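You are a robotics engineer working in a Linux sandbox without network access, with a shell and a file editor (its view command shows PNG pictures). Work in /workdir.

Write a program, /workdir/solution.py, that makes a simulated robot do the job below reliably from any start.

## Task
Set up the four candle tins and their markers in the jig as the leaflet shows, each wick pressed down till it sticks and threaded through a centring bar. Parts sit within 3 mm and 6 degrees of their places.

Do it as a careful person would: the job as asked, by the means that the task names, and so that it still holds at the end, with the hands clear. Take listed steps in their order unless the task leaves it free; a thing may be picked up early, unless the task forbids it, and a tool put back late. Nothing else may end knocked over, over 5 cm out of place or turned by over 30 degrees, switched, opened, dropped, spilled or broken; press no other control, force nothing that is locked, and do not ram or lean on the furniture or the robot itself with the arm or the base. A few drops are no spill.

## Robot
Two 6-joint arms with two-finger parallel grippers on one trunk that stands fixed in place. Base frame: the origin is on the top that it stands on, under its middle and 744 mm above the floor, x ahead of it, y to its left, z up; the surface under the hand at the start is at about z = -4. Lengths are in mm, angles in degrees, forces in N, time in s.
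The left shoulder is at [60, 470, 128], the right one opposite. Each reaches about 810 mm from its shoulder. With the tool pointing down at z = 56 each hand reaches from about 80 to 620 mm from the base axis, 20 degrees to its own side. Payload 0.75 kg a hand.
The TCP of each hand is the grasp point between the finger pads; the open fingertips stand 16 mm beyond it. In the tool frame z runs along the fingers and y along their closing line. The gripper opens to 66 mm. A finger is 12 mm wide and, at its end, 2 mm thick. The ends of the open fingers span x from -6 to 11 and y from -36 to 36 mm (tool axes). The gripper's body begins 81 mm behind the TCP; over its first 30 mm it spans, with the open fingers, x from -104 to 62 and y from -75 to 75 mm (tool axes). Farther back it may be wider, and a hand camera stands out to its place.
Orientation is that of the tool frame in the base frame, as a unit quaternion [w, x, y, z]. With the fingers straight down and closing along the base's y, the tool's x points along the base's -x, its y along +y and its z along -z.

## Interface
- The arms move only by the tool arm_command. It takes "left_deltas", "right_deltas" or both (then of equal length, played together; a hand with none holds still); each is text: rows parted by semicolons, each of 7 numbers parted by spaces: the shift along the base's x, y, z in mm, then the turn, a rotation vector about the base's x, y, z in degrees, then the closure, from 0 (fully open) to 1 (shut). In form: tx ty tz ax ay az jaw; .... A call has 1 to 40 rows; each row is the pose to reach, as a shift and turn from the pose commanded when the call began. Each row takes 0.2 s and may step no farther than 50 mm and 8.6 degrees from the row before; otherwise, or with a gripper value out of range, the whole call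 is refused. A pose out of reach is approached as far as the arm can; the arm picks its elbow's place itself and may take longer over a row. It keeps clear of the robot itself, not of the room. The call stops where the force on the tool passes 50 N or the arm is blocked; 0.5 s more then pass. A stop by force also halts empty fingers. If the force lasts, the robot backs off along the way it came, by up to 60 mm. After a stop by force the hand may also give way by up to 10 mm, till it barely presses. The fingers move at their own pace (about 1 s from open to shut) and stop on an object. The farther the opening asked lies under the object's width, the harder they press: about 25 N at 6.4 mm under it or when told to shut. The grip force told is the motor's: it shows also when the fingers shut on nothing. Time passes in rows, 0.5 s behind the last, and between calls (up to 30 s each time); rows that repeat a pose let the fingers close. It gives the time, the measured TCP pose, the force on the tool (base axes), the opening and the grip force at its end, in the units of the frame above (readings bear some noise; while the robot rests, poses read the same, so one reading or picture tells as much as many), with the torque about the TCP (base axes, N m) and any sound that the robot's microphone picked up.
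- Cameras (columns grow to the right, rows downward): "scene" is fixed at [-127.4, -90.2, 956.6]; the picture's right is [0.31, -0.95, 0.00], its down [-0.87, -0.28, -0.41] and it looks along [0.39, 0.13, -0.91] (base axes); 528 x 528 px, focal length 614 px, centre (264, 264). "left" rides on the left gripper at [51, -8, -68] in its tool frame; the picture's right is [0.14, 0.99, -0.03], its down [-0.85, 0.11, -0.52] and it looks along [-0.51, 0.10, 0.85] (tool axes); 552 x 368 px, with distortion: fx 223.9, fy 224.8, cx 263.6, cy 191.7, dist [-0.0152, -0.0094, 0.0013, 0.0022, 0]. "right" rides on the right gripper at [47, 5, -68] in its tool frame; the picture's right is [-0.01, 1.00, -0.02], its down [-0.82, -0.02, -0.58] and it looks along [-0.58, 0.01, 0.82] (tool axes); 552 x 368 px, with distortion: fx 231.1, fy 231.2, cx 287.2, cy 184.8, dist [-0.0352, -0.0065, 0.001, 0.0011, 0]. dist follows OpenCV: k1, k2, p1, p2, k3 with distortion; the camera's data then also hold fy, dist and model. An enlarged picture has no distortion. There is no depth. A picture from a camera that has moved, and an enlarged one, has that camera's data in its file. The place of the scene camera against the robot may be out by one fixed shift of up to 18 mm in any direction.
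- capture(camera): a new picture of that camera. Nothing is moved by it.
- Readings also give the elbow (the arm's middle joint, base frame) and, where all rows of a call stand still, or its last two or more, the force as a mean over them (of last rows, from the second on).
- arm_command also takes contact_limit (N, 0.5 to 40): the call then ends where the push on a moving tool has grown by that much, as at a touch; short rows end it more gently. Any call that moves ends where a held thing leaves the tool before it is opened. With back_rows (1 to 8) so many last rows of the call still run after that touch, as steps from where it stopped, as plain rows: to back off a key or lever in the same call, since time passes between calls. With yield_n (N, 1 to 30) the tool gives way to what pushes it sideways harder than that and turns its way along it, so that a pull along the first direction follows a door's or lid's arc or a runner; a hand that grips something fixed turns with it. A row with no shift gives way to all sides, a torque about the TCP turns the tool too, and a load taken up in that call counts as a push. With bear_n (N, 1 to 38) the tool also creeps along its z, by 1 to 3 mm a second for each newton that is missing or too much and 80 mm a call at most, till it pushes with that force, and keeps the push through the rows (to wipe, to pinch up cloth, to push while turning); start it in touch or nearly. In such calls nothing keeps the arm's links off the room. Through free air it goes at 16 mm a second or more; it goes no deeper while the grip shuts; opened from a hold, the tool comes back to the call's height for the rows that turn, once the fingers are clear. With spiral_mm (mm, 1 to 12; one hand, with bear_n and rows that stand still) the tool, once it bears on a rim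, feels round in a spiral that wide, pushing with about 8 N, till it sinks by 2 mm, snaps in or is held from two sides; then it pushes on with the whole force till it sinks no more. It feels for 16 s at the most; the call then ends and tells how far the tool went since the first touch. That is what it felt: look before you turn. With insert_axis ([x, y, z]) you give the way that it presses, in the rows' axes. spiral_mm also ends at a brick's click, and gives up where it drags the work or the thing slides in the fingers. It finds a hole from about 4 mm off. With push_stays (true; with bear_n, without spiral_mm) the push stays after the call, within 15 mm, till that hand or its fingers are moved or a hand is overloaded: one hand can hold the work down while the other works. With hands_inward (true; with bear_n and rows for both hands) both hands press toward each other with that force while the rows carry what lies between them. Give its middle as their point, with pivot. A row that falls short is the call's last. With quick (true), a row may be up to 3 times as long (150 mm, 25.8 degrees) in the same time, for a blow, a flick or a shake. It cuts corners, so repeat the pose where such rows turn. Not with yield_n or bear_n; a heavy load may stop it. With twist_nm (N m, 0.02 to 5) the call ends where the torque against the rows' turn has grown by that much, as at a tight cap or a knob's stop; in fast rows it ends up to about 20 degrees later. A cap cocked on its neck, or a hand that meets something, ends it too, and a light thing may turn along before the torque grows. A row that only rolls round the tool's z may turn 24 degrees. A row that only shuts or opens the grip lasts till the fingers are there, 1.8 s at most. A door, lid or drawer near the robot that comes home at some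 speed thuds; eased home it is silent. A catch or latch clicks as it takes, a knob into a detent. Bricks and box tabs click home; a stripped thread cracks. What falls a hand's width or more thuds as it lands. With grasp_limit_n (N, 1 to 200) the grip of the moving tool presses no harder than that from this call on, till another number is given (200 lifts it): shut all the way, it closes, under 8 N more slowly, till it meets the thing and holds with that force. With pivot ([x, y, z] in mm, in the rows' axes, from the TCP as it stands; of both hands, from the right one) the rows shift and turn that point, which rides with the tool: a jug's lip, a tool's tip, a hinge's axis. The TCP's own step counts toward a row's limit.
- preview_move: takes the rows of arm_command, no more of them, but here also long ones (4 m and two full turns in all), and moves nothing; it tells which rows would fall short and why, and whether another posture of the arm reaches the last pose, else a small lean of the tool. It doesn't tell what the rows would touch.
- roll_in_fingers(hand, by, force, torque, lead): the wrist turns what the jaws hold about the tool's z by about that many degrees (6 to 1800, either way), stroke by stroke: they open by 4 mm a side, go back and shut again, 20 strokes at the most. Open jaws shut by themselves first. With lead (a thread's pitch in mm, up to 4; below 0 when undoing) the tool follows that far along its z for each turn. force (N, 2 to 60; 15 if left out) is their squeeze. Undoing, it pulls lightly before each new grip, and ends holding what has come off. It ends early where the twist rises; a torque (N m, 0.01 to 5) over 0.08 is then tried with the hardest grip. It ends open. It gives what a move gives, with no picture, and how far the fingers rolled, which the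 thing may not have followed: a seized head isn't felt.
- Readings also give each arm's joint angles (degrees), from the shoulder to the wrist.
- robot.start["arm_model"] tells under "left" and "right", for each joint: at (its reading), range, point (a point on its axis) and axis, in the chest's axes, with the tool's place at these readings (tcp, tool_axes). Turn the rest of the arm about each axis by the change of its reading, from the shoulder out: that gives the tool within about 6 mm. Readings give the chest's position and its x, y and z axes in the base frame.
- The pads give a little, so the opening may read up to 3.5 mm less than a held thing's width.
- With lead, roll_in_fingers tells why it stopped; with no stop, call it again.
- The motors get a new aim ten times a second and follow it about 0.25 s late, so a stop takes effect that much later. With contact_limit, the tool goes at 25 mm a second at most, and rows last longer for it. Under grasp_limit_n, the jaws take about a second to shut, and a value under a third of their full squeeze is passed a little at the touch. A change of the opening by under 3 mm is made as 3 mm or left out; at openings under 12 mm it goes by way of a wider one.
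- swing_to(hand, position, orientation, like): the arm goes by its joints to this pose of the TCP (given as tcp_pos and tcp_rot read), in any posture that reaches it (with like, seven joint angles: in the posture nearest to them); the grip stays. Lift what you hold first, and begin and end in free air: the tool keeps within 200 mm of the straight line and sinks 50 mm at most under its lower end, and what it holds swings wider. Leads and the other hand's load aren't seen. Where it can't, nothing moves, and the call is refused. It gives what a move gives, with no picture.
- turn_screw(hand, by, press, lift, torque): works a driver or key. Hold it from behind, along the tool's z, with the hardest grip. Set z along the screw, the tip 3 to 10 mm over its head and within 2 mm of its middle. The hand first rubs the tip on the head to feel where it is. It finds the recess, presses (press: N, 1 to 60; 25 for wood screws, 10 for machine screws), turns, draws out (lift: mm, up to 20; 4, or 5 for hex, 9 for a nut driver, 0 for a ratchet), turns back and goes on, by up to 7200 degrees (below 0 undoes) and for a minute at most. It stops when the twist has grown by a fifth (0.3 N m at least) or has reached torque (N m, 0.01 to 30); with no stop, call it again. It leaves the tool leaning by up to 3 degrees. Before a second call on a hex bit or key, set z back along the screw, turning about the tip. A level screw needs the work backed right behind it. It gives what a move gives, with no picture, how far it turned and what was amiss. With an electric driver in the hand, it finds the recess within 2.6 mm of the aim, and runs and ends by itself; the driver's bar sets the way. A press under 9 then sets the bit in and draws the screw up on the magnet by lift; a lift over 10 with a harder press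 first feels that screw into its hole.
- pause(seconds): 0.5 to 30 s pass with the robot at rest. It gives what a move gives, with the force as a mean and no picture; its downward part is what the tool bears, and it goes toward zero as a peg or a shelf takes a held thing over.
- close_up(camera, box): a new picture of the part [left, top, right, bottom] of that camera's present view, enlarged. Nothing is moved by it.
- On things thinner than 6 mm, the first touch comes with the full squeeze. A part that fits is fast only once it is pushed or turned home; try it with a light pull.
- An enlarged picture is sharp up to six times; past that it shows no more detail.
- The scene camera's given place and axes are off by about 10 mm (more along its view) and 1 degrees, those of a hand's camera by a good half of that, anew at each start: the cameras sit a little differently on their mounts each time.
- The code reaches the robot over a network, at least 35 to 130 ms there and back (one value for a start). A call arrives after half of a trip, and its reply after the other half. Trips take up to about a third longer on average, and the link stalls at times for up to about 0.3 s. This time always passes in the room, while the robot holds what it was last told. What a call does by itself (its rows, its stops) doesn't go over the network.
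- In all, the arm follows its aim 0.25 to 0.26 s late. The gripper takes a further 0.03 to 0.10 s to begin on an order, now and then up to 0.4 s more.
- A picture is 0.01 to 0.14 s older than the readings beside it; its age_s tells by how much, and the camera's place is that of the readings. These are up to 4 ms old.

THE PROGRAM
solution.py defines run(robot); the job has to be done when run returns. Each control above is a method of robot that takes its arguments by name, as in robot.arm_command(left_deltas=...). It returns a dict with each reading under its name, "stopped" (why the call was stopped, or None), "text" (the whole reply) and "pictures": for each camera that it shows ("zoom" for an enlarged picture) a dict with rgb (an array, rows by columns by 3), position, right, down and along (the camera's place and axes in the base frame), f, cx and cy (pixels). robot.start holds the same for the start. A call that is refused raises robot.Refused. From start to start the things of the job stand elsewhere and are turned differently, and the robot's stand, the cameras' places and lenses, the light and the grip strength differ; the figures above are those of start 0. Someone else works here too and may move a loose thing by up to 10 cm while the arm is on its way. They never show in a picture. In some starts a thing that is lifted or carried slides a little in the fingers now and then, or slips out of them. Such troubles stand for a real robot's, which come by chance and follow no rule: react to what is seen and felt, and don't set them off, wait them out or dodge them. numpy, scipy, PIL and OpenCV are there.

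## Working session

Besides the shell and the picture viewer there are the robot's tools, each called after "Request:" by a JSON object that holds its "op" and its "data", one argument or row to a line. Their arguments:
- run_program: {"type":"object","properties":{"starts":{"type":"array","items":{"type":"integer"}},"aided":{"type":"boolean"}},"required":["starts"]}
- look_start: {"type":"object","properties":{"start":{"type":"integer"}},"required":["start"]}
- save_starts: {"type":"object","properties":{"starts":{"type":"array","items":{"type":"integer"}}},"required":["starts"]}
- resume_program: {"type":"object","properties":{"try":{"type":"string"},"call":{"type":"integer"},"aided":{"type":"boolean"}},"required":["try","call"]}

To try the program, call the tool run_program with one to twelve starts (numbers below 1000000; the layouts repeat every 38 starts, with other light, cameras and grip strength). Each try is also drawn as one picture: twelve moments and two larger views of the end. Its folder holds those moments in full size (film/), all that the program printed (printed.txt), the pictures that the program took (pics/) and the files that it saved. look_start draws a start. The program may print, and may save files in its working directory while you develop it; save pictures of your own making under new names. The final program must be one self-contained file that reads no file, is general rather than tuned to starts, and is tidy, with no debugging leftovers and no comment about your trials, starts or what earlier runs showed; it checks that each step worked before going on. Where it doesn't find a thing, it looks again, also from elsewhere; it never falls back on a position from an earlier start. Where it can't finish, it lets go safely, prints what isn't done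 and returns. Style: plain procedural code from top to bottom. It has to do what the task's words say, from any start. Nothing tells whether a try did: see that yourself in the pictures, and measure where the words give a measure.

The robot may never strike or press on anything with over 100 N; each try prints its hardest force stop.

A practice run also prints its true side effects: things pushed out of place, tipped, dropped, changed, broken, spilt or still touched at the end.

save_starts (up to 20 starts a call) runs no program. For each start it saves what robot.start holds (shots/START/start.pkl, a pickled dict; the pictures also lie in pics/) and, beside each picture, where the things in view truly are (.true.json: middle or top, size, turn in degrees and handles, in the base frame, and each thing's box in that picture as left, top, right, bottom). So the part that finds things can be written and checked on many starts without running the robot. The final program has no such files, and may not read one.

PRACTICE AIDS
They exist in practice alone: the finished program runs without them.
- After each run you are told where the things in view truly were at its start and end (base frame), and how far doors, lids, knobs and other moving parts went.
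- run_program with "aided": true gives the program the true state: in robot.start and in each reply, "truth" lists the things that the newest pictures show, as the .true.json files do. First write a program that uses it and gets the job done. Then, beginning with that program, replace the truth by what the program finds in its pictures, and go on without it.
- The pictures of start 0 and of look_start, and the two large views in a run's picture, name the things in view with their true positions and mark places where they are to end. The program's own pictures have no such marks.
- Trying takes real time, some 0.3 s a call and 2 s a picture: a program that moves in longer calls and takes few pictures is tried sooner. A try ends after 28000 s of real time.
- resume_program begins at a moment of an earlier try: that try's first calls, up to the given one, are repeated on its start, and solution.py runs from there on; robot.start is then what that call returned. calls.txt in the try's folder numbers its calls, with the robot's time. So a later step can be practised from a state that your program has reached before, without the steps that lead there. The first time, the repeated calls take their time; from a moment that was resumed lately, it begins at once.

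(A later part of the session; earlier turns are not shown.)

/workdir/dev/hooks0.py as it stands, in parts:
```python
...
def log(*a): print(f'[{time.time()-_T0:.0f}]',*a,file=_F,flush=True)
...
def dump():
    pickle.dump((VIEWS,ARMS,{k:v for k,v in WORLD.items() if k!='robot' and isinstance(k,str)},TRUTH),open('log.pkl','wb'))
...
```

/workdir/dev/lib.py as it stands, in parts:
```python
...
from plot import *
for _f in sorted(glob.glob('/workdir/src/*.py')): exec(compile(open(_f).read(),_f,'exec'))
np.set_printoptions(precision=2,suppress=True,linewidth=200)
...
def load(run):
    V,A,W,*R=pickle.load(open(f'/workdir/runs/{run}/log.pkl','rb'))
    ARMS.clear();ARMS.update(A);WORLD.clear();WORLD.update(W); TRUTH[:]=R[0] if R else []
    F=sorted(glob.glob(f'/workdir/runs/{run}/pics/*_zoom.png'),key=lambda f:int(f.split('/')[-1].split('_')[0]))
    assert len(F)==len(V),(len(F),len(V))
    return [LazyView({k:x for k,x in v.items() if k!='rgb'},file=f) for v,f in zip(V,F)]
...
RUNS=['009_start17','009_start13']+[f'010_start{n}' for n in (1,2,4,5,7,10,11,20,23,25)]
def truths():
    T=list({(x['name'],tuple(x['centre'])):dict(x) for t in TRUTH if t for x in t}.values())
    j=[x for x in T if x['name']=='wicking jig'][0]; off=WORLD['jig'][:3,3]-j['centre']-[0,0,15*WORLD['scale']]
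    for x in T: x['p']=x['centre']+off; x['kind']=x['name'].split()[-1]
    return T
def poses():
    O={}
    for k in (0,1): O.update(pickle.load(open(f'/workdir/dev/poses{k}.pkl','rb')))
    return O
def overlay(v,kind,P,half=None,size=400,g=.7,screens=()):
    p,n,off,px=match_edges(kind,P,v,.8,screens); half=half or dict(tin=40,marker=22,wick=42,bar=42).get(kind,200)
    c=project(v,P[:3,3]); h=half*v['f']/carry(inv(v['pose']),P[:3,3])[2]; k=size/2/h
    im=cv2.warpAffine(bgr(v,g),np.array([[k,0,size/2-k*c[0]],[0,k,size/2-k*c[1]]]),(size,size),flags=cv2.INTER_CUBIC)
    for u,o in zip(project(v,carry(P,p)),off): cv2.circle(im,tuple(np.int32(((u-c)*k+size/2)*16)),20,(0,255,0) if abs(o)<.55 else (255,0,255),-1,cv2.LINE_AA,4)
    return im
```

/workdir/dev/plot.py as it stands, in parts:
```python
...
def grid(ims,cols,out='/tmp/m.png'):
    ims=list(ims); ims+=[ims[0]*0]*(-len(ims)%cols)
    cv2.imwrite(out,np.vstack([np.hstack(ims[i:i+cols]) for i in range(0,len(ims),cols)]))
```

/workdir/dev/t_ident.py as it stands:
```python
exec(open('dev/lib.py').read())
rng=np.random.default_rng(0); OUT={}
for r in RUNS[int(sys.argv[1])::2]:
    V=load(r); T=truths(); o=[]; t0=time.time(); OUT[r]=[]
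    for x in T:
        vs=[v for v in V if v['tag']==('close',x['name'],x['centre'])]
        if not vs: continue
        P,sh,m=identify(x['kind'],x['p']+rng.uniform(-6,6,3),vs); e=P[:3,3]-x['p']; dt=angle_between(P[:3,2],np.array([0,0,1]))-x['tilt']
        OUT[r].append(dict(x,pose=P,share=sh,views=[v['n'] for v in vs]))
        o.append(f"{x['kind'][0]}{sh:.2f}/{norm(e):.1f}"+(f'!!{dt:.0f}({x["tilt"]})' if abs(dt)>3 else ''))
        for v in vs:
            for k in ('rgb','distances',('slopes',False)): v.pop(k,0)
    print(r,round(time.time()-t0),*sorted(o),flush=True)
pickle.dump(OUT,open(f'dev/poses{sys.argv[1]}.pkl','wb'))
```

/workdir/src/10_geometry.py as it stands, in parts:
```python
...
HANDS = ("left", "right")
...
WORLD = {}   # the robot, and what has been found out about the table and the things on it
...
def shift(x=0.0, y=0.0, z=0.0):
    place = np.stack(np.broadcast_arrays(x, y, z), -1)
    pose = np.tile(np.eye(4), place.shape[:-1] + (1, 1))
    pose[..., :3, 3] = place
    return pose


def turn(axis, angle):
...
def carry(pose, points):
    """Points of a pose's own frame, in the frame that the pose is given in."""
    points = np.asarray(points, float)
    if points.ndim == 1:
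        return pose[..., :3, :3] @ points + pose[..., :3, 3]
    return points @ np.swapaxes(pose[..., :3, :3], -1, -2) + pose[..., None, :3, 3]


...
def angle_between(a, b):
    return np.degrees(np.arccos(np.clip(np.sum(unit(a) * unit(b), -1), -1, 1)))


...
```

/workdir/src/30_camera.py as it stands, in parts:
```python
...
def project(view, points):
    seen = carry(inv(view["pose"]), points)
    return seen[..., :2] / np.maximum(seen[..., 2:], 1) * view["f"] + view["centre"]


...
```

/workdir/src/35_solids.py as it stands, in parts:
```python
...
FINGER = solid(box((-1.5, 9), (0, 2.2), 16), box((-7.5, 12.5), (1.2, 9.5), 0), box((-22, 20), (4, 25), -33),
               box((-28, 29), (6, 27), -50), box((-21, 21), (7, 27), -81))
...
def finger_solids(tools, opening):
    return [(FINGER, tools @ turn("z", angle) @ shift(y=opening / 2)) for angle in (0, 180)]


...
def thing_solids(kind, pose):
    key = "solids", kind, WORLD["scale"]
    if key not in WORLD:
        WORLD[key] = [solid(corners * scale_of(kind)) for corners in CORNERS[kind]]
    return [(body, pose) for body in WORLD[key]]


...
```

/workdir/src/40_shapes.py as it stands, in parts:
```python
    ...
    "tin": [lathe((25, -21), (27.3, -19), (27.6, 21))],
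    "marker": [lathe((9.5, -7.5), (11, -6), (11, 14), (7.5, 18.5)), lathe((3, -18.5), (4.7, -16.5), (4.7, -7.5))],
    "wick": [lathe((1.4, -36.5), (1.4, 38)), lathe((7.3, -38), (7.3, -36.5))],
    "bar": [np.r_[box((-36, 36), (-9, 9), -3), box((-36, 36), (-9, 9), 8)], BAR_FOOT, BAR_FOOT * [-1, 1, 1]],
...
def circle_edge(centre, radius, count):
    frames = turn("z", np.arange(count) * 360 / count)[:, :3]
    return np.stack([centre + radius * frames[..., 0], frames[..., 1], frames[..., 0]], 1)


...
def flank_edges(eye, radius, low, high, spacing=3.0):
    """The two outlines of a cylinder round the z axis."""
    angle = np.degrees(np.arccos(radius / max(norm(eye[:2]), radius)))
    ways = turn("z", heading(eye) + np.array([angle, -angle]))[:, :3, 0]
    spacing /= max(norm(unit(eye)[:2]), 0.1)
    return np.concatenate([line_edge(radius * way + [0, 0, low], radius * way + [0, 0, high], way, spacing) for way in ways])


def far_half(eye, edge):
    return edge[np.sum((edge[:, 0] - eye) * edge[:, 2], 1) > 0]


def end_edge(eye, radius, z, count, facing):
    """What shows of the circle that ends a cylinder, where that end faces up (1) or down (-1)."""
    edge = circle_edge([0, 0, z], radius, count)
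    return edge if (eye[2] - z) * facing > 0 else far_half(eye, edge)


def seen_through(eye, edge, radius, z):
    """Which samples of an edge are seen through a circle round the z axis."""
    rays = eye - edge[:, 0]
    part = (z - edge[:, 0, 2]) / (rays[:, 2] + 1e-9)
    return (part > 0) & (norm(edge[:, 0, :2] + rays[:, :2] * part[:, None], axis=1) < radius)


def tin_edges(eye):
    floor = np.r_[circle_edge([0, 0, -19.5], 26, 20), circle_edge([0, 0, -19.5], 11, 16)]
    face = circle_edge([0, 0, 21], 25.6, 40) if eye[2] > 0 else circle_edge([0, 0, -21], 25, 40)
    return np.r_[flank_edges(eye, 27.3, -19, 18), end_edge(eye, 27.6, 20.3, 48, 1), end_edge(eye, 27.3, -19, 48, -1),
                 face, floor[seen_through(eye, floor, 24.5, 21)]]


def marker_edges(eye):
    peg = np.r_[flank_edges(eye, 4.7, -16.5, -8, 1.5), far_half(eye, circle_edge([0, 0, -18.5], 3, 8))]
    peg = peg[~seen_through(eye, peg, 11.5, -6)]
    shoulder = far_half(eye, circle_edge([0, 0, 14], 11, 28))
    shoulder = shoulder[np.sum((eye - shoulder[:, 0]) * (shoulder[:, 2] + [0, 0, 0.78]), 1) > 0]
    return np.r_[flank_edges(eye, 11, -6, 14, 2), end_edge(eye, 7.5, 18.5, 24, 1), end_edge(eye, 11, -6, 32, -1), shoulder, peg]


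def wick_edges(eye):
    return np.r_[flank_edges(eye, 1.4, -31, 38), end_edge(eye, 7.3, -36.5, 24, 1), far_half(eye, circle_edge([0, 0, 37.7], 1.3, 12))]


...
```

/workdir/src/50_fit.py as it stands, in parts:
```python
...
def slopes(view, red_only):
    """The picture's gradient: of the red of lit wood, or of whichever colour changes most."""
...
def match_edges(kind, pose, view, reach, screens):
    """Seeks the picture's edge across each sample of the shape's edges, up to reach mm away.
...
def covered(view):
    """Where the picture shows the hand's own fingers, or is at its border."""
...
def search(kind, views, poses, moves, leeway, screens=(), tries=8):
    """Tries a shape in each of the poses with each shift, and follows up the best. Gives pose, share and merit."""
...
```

View /tmp/m.png

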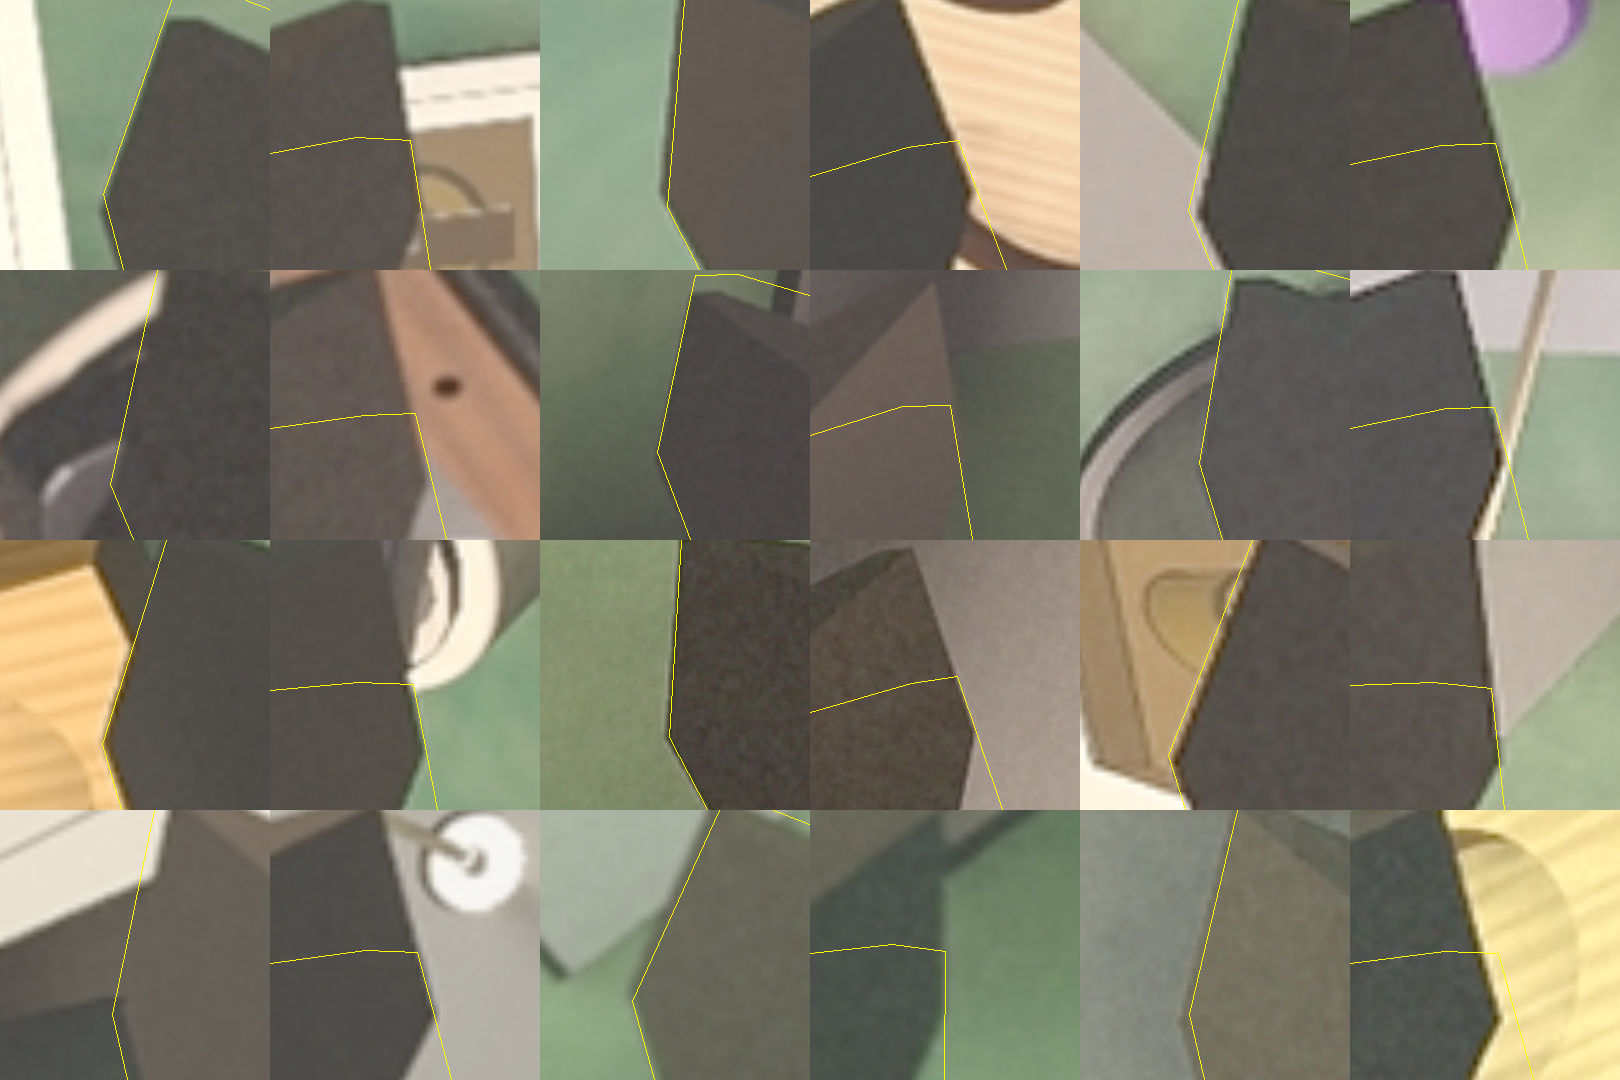

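```bash
cd /workdir && cat > dev/ed.py <<'E'
import glob
def sub(a,b,count=1):
    hits=[p for p in glob.glob('/workdir/src/*.py') if a in open(p).read()]
    assert len(hits)==1,(a,hits); s=open(hits[0]).read(); assert count==0 or s.count(a)==count,(a,s.count(a)); open(hits[0],'w').write(s.replace(a,b))
def fn(name,text):
    import re
    for p in glob.glob('/workdir/src/*.py'):
        s=open(p).read(); m=re.search(r'^def %s\(.*?(?=^\S|\Z)'%name,s,re.S|re.M)
        if m: open(p,'w').write(s[:m.start()]+(text.strip('\n')+'\n\n\n' if text else '')+s[m.end():]); return
    raise KeyError(name)
E
python3 - <<'E'
exec(open('/workdir/dev/ed.py').read())
sub('[(FINGER, tools @ turn("z", angle) @ shift(y=opening / 2)) for angle in (0, 180)]','[(FINGER, tools @ np.diag([1, side, 1, 1]) @ shift(y=opening / 2)) for side in (1, -1)]')
fn('far_half','''
def half_of(eye, circle, side):
    """The near (1) or the far (-1) half of a circle."""
    return circle[np.sum((eye - circle[:, 0]) * circle[:, 2], 1) * side > 0]
''')
sub('else far_half(eye, edge)','else half_of(eye, edge, 1)')
sub('-19.5], 11, 16)','-19.5], 12, 16)')
fn('marker_edges','''
def marker_edges(eye):
    peg = np.r_[flank_edges(eye, 4.7, -16.5, -8, 1.5), end_edge(eye, 3, -18.5, 8, -1)]
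    shoulder = half_of(eye, circle_edge([0, 0, 14.3], 11, 28), -1)
    shoulder = shoulder[np.sum((eye - shoulder[:, 0]) * (shoulder[:, 2] + [0, 0, 0.72]), 1) > 0]
    return np.r_[flank_edges(eye, 11, -6, 14, 2), end_edge(eye, 8, 18.5, 24, 1), end_edge(eye, 11, -6, 32, -1),
                 shoulder, peg[~seen_through(eye, peg, 11.5, -6)]]
''')
sub('far_half(eye, circle_edge([0, 0, 37.7], 1.3, 12))','half_of(eye, circle_edge([0, 0, 37.7], 1.3, 12), -np.sign(eye[2] - 38))')
sub('(11, 14), (7.5, 18.5)','(11, 14.3), (8, 18.5)')
E
export OMP_NUM_THREADS=1 OPENBLAS_NUM_THREADS=1; sed -i 's|{sh:.2f}/{norm(e):.1f}"|{sh*100:.0f}"+(f"/{norm(e):.0f}!" if norm(e)>7 else "")|' dev/t_ident.py; python3 dev/t_ident.py 0 & python3 dev/t_ident.py 1; wait
cat > /tmp/a.py <<'E'
exec(open('dev/lib.py').read())
import collections
O=poses(); S=collections.defaultdict(list); H=collections.defaultdict(list)
for r in RUNS:
    V=load(r); s=WORLD['scale']
    for x in O[r]:
        if x['kind']=='bar' or abs(angle_between(x['pose'][:3,2],np.array([0,0,1]))-x['tilt'])>5: continue
        if x['tilt']==0: H[x['kind']].append([angle_between(x['pose'][:3,2],np.array([0,0,1])),(x['pose'][2,3]-WORLD['table'])/s])
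        for i in x['views']:
            v=V[i]; p,n,o,px=match_edges(x['kind'],x['pose'],v,1,()); eye=carry(inv(x['pose']),v['pose'][:3,3])
            for q,nn,oo in zip(p/s,n,o):
                z=round(q[2],2); k=(x['kind'],round(norm(q[:2]),1),z if z in(20.3,21,-19,-19.5,18.5,14.3,-6,-18.5,-36.5,37.7) else 99)
                S[k+('near' if k[2]!=99 and (eye-q)[:2]@q[:2]>0 else 'far',)].append(oo)
            V[i]=None
for k in sorted(S): o=np.array(S[k]); print(*k,len(o),'found %.2f'%np.mean(abs(o)<.6),np.nanpercentile(o,[25,50,75]))
for k in H: print(k,np.percentile(H[k],[10,50,90,100],axis=0).T.ravel())
E
python3 /tmp/a.py; cp /tmp/a.py dev/t_feat.py
```

```text
009_start17 24 b76 b83 b84 b85 m69 m85 t69 t70 t72 t72 w84 w87 w91 w95
009_start13 24 b86 b87 b88 b90 m89 m93 t70 t72 t77 t79 w77 w89 w90 w93
010_start1 24 b83 b86 b88 b93 m94 m95 t67 t72 t73!!180(0) t81 w88 w89 w90 w96
010_start2 24 b86 b91 b93 b93 m94 m97 t71 t74 t76 t80 w85 w90 w92 w92
010_start4 24 b61 b70 b81 b94 m96 m96 t74 t78 t79 t82 w64 w71 w84 w86
010_start5 24 b34/12!!!103(0) b83 b87 b93 m89 m90 t68 t71 t72 t73 w91 w92 w92 w95
010_start7 23 b91 b93 b93 b94 m87 m90 t65 t69 t70 t73!!177(0) w75 w88 w90 w91
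010_start10 24 b82 b88 b89 b90 m84 m86 t69 t71 t74 t75 w86 w89 w94 w94
010_start11 24 b91 b92 b93 b94 m86 m93 t68 t72 t74 t77 w80 w85 w88 w88
010_start20 22 b84 b87 b89 b92 m81 m87 t69 t73 t76 t79 w90 w91 w92 w93
010_start25 22 b84 b86 b89 b95 m91 m94 t71 t74 t76 t77 w73 w83 w87 w94
010_start23 23 b81 b84 b86 b95 m84 m93 t68 t70 t73 t73 w90 w90 w90 w92
marker 3.0 -18.5 far 20 found 0.90 [0.09 0.34 0.4 ]
marker 3.0 -18.5 near 83 found 0.80 [-0.08  0.14  0.34]
marker 4.7 99 far 114 found 0.87 [-0.21  0.07  0.25]
marker 8.0 18.5 far 810 found 0.89 [-0.06  0.06  0.27]
marker 8.0 18.5 near 815 found 0.93 [0.03 0.11 0.25]
marker 11.0 -6.0 far 86 found 0.60 [-0.29 -0.08  0.06]
marker 11.0 -6.0 near 1100 found 0.84 [-0.25 -0.08  0.03]
marker 11.0 14.3 far 724 found 0.94 [-0.22 -0.03  0.08]
marker 11.0 99 far 792 found 0.94 [-0.28 -0.08  0.05]
tin 12.0 -19.5 far 898 found 0.46 [-0.15  0.17  0.63]
tin 12.0 -19.5 near 102 found 0.41 [0.23 0.46 0.7 ]
tin 25.6 21.0 far 2898 found 0.74 [-0.56 -0.25  0.07]
tin 25.6 21.0 near 2376 found 0.74 [-0.37 -0.06  0.21]
tin 26.0 -19.5 far 939 found 0.29 [0.19 0.5  0.69]
tin 27.3 -19.0 far 13 found 0.69 [-0.43 -0.16 -0.06]
tin 27.3 -19.0 near 2870 found 0.73 [-0.32 -0.07  0.09]
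tin 27.3 14.3 far 79 found 0.89 [-0.27 -0.04  0.15]
tin 27.3 99 far 1561 found 0.73 [-0.49 -0.25 -0.05]
tin 27.6 20.3 far 3498 found 0.78 [-0.48 -0.23  0.02]
tin 27.6 20.3 near 2825 found 0.84 [-0.37 -0.12  0.03]
wick 1.3 37.7 far 816 found 0.91 [-0.1  -0.01  0.08]
wick 1.4 -19.5 far 54 found 0.31 [-0.59 -0.14  0.08]
wick 1.4 99 far 2549 found 0.85 [-0.19 -0.    0.11]
wick 7.3 -36.5 far 1804 found 0.83 [0.09 0.25 0.35]
wick 7.3 -36.5 near 1628 found 0.94 [0.08 0.22 0.36]
tin [ 0.33  0.92  1.34  1.88 37.85 38.79 40.16 40.99]
marker [ 0.08  0.33  0.87  1.87 18.63 19.03 19.71 20.67]
wick [ 0.05  0.11  0.31  0.61 52.21 52.79 53.33 54.31]
```

```bash
cd /workdir && python3 - <<'E'
exec(open('/workdir/dev/ed.py').read())
fn('tin_edges','''
def tin_edges(eye):
    floor = np.r_[circle_edge([0, 0, -18.8], 26, 10), circle_edge([0, 0, -19.5], 12.4, 16)]
    face = circle_edge([0, 0, 20.8], 25.4, 40) if eye[2] > 0 else circle_edge([0, 0, -21], 25, 40)
    return np.r_[flank_edges(eye, 27.15, -19, 18), end_edge(eye, 27.4, 20.1, 48, 1), end_edge(eye, 27.15, -19, 48, -1),
                 face, floor[seen_through(eye, floor, 24.5, 21)]]
''')
sub('end_edge(eye, 7.3,','end_edge(eye, 7.5,'); sub('(7.3, -38), (7.3, -36.5)','(7.5, -38), (7.5, -36.5)')
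E
cat > /tmp/a.py <<'E'
exec(open('dev/lib.py').read())
O=poses(); ims=[]
for r in ('010_start5','010_start4'):
    V=load(r)
    for x in O[r]:
        if x['share']<.65: print(x['kind'],x['centre'],x['pose'][:3,3]); ims+=[overlay(V[i],x['kind'],x['pose'],55,330) for i in x['views']]
grid(ims,3)
E
python3 /tmp/a.py
```

```text
bar [468.0, -265.0, 18.0] [ 473.59 -270.53    7.39]
bar [231.0, -333.0, 0.0] [ 237.37 -329.42   -0.17]
wick [351.0, -131.0, 44.0] [ 356.75 -125.21   41.7 ]
```

View /tmp/m.png

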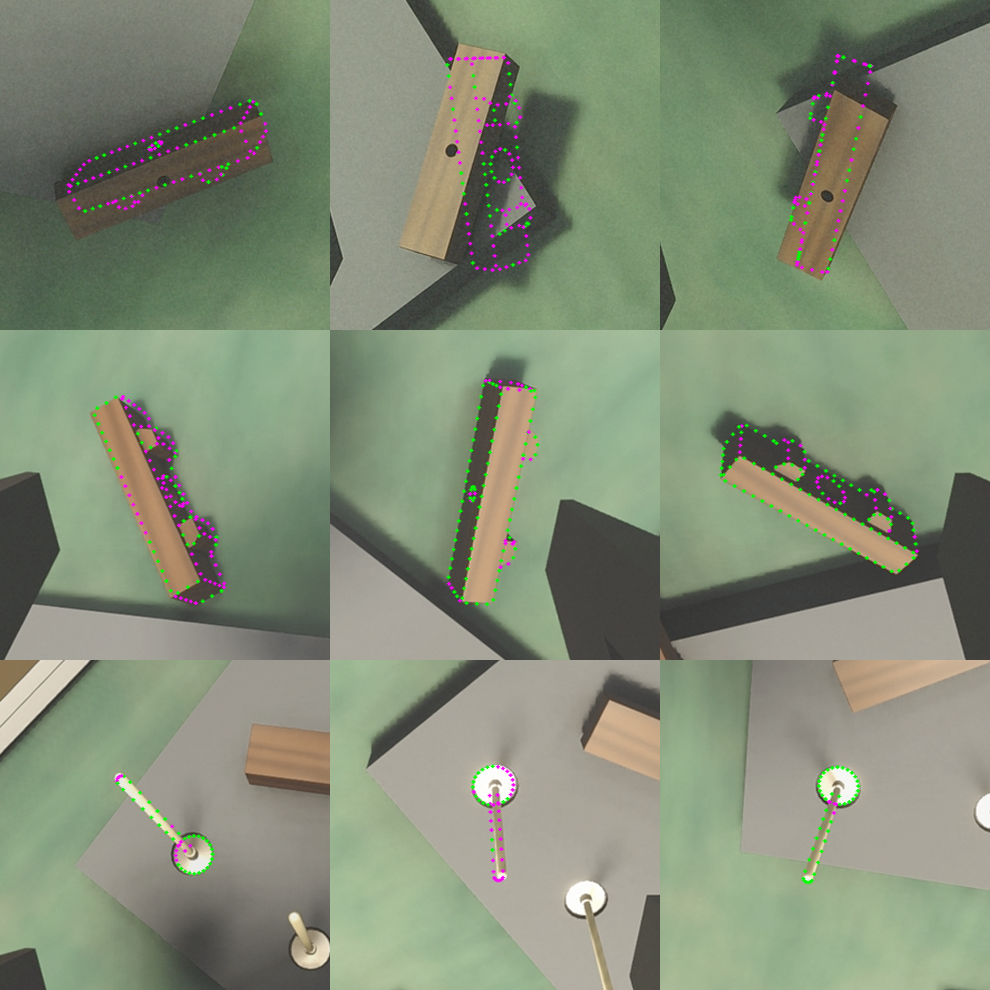

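```bash
cd /workdir && cat > /tmp/a.py <<'E'
exec(open('dev/lib.py').read())
O=poses(); D={}; rng=np.random.default_rng(0)
for r in RUNS:
    V=load(r); T=truths(); s=WORLD['scale']; D[r]=[]
    X=[(x['name'].split()[0],x['kind'],x['pose']) for x in O[r] if x['share']>.5]
    X=[('board','board',shift(*x['p']+[0,0,9])@turn('z',x['yaw'])) for x in T if x['kind']=='board']+[('jig','jig',WORLD['jig'])]+X
    for v in V:
        if v['tag'][:4]!='tile': continue
        lab=np.zeros((372,552),np.uint8); names=['table']
        for n,k,P in X:
            names.append(n)
            for b,_ in thing_solids(k,P)[:1]:
                q=carry(P,b['corners'])
                if carry(inv(v['pose']),q)[:,2].min()>20: cv2.fillConvexPoly(lab,cv2.convexHull(np.int32(project(v,q)*8)),len(names)-1,8,3)
        im=cv2.GaussianBlur(v['rgb'],(0,0),1); d=dict(hand=v['hand'],black=np.percentile(im.reshape(-1,3),.2,axis=0),noise=np.median(norm(slopes(v,False),axis=2)))
        for i,n in enumerate(names):
            m=cv2.erode(np.uint8((lab==i)&~covered(v)),None,iterations=1 if n=='tabbed' else 3)>0; p=im[m]
            if len(p)>20: d[n]=np.r_[d.get(n,np.zeros((0,3))),p[rng.integers(len(p),size=60)]]
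        D[r].append(d)
pickle.dump(D,open('dev/colours.pkl','wb'))
E
python3 /tmp/a.py; cat > /tmp/b.py <<'E'
exec(open('dev/lib.py').read())
D=pickle.load(open('dev/colours.pkl','rb')); ims=[]
C=dict(table=(0,170,0),board=(150,150,150),jig=(200,200,0),gold=(0,120,255),centring=(0,0,200),yellow=(0,220,220),purple=(200,0,160),tabbed=(255,0,0),black=(0,0,0))
for r in D:
    im=np.full((400,400,3),255,np.uint8); o=[]
    for h in HANDS:
        ds=[d for d in D[r] if d['hand']==h]; bl=np.min([d['black'] for d in ds],0); g=np.median(np.concatenate([d['board'] for d in ds if 'board' in d]),0)
        o+=[bl.round(),g.round(),round(np.median([d['noise'] for d in ds])*1000,1)]
        for n in C:
            for d in ds:
                for p in d.get(n,[])[::2]:
                    q=(p-bl.min()*.8+4)/(g-bl.min()*.8+4); l=np.log(np.maximum(q,.01))
                    cv2.circle(im,(int(150+(l[0]-l[1])*200),int(280-(l[1]-l[2])*140)),0,C[n],-1)
    for k in np.arange(-2,2.1,.5): cv2.line(im,(int(150+k*200),0),(int(150+k*200),400),(0,0,0) if k==0 else (220,220,220)); cv2.line(im,(0,int(280-k*140)),(400,int(280-k*140)),(0,0,0) if k==0 else (220,220,220))
    print(r,*o); ims.append(im)
grid(ims,4)
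E
python3 /tmp/b.py
```

```text
Traceback (most recent call last):
  File "/tmp/a.py", line 18, in <module>
    if len(p)>20: d[n]=np.r_[d.get(n,np.zeros((0,3))),p[rng.integers(len(p),size=60)]]
                       ~~~~~^^^^^^^^^^^^^^^^^^^^^^^^^^^^^^^^^^^^^^^^^^^^^^^^^^^^^^^^^^
ValueError: all the input arrays must have same number of dimensions, but the array at index 0 has 1 dimension(s) and the array at index 1 has 2 dimension(s)
Traceback (most recent call last):
  File "/tmp/b.py", line 2, in <module>
    D=pickle.load(open('dev/colours.pkl','rb')); ims=[]
                  ~~~~^^^^^^^^^^^^^^^^^^^^^^^^
FileNotFoundError: [Errno 2] No such file or directory: 'dev/colours.pkl'
```

View /tmp/m.png

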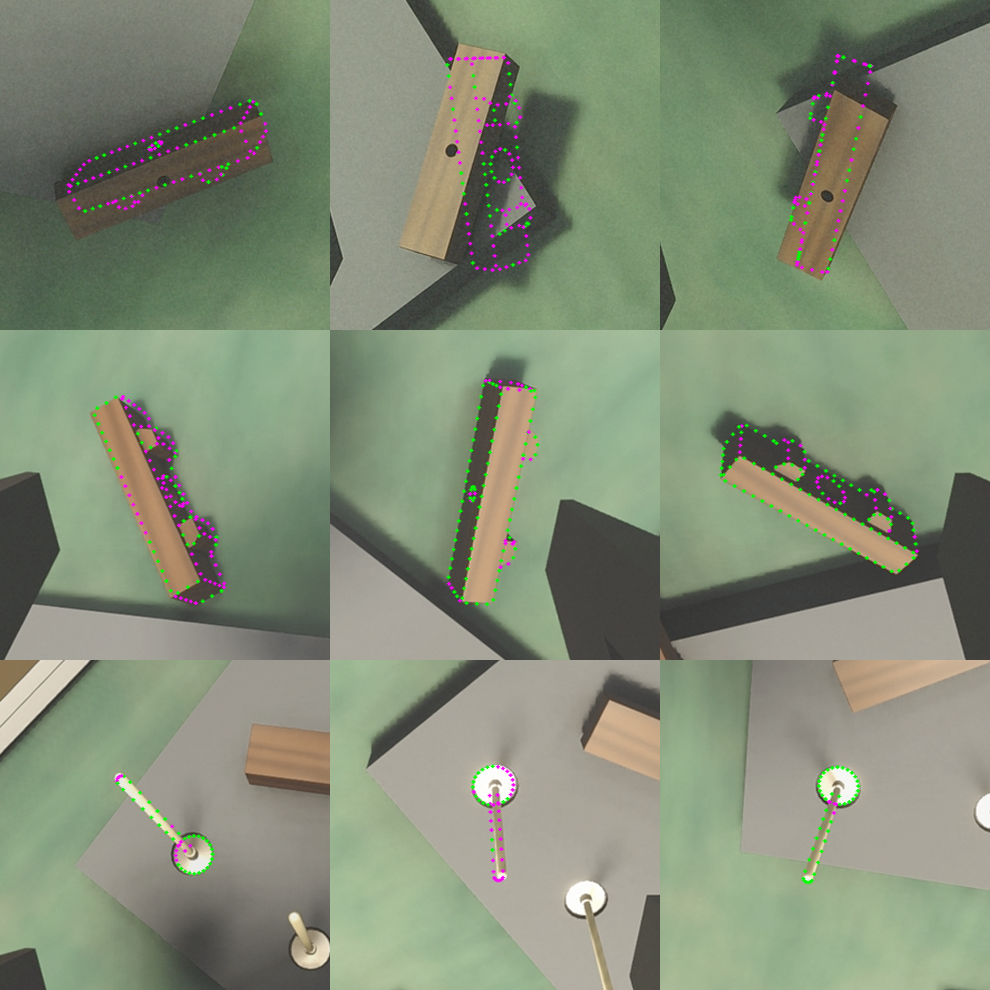

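```bash
cd /workdir && sed -i "s/black=np.percentile/floor=np.percentile/" /tmp/a.py && sed -i "s/d\['black'\]/d['floor']/" /tmp/b.py && rm /tmp/m.png; python3 /tmp/a.py && python3 /tmp/b.py
```

```text
009_start17 [28. 26. 24.] [149. 138. 127.] 10.2 [27. 26. 25.] [137. 129. 121.] 8.0
009_start13 [32. 29. 21.] [140. 126. 115.] 10.1 [29. 27. 25.] [133. 122. 115.] 10.7
010_start1 [27. 25. 22.] [137. 124. 120.] 10.7 [31. 29. 30.] [153. 144. 143.] 9.0
010_start2 [27. 25. 18.] [151. 141. 130.] 9.2 [25. 20. 14.] [136. 118. 104.] 15.8
010_start4 [30. 26. 24.] [149. 135. 118.] 11.9 [25. 24. 23.] [131. 127. 116.] 8.2
010_start5 [19. 23. 12.] [108. 117.  99.] 11.6 [28. 29. 25.] [118. 122. 104.] 12.7
010_start7 [28. 28. 27.] [140. 136. 131.] 7.5 [28. 27. 21.] [144. 139. 135.] 9.9
010_start10 [30. 28. 26.] [146. 134. 120.] 12.5 [27. 27. 25.] [130. 122. 112.] 13.1
010_start11 [25. 25. 25.] [173. 160. 159.] 8.4 [29. 26. 26.] [171. 151. 148.] 12.2
010_start20 [31. 29. 24.] [159. 147. 125.] 10.5 [29. 30. 27.] [149. 148. 132.] 7.8
010_start23 [27. 25. 16.] [178. 162. 153.] 8.6 [28. 28. 29.] [169. 164. 162.] 7.6
010_start25 [26. 25. 21.] [146. 140. 123.] 9.9 [26. 27. 26.] [148. 149. 137.] 11.5
```

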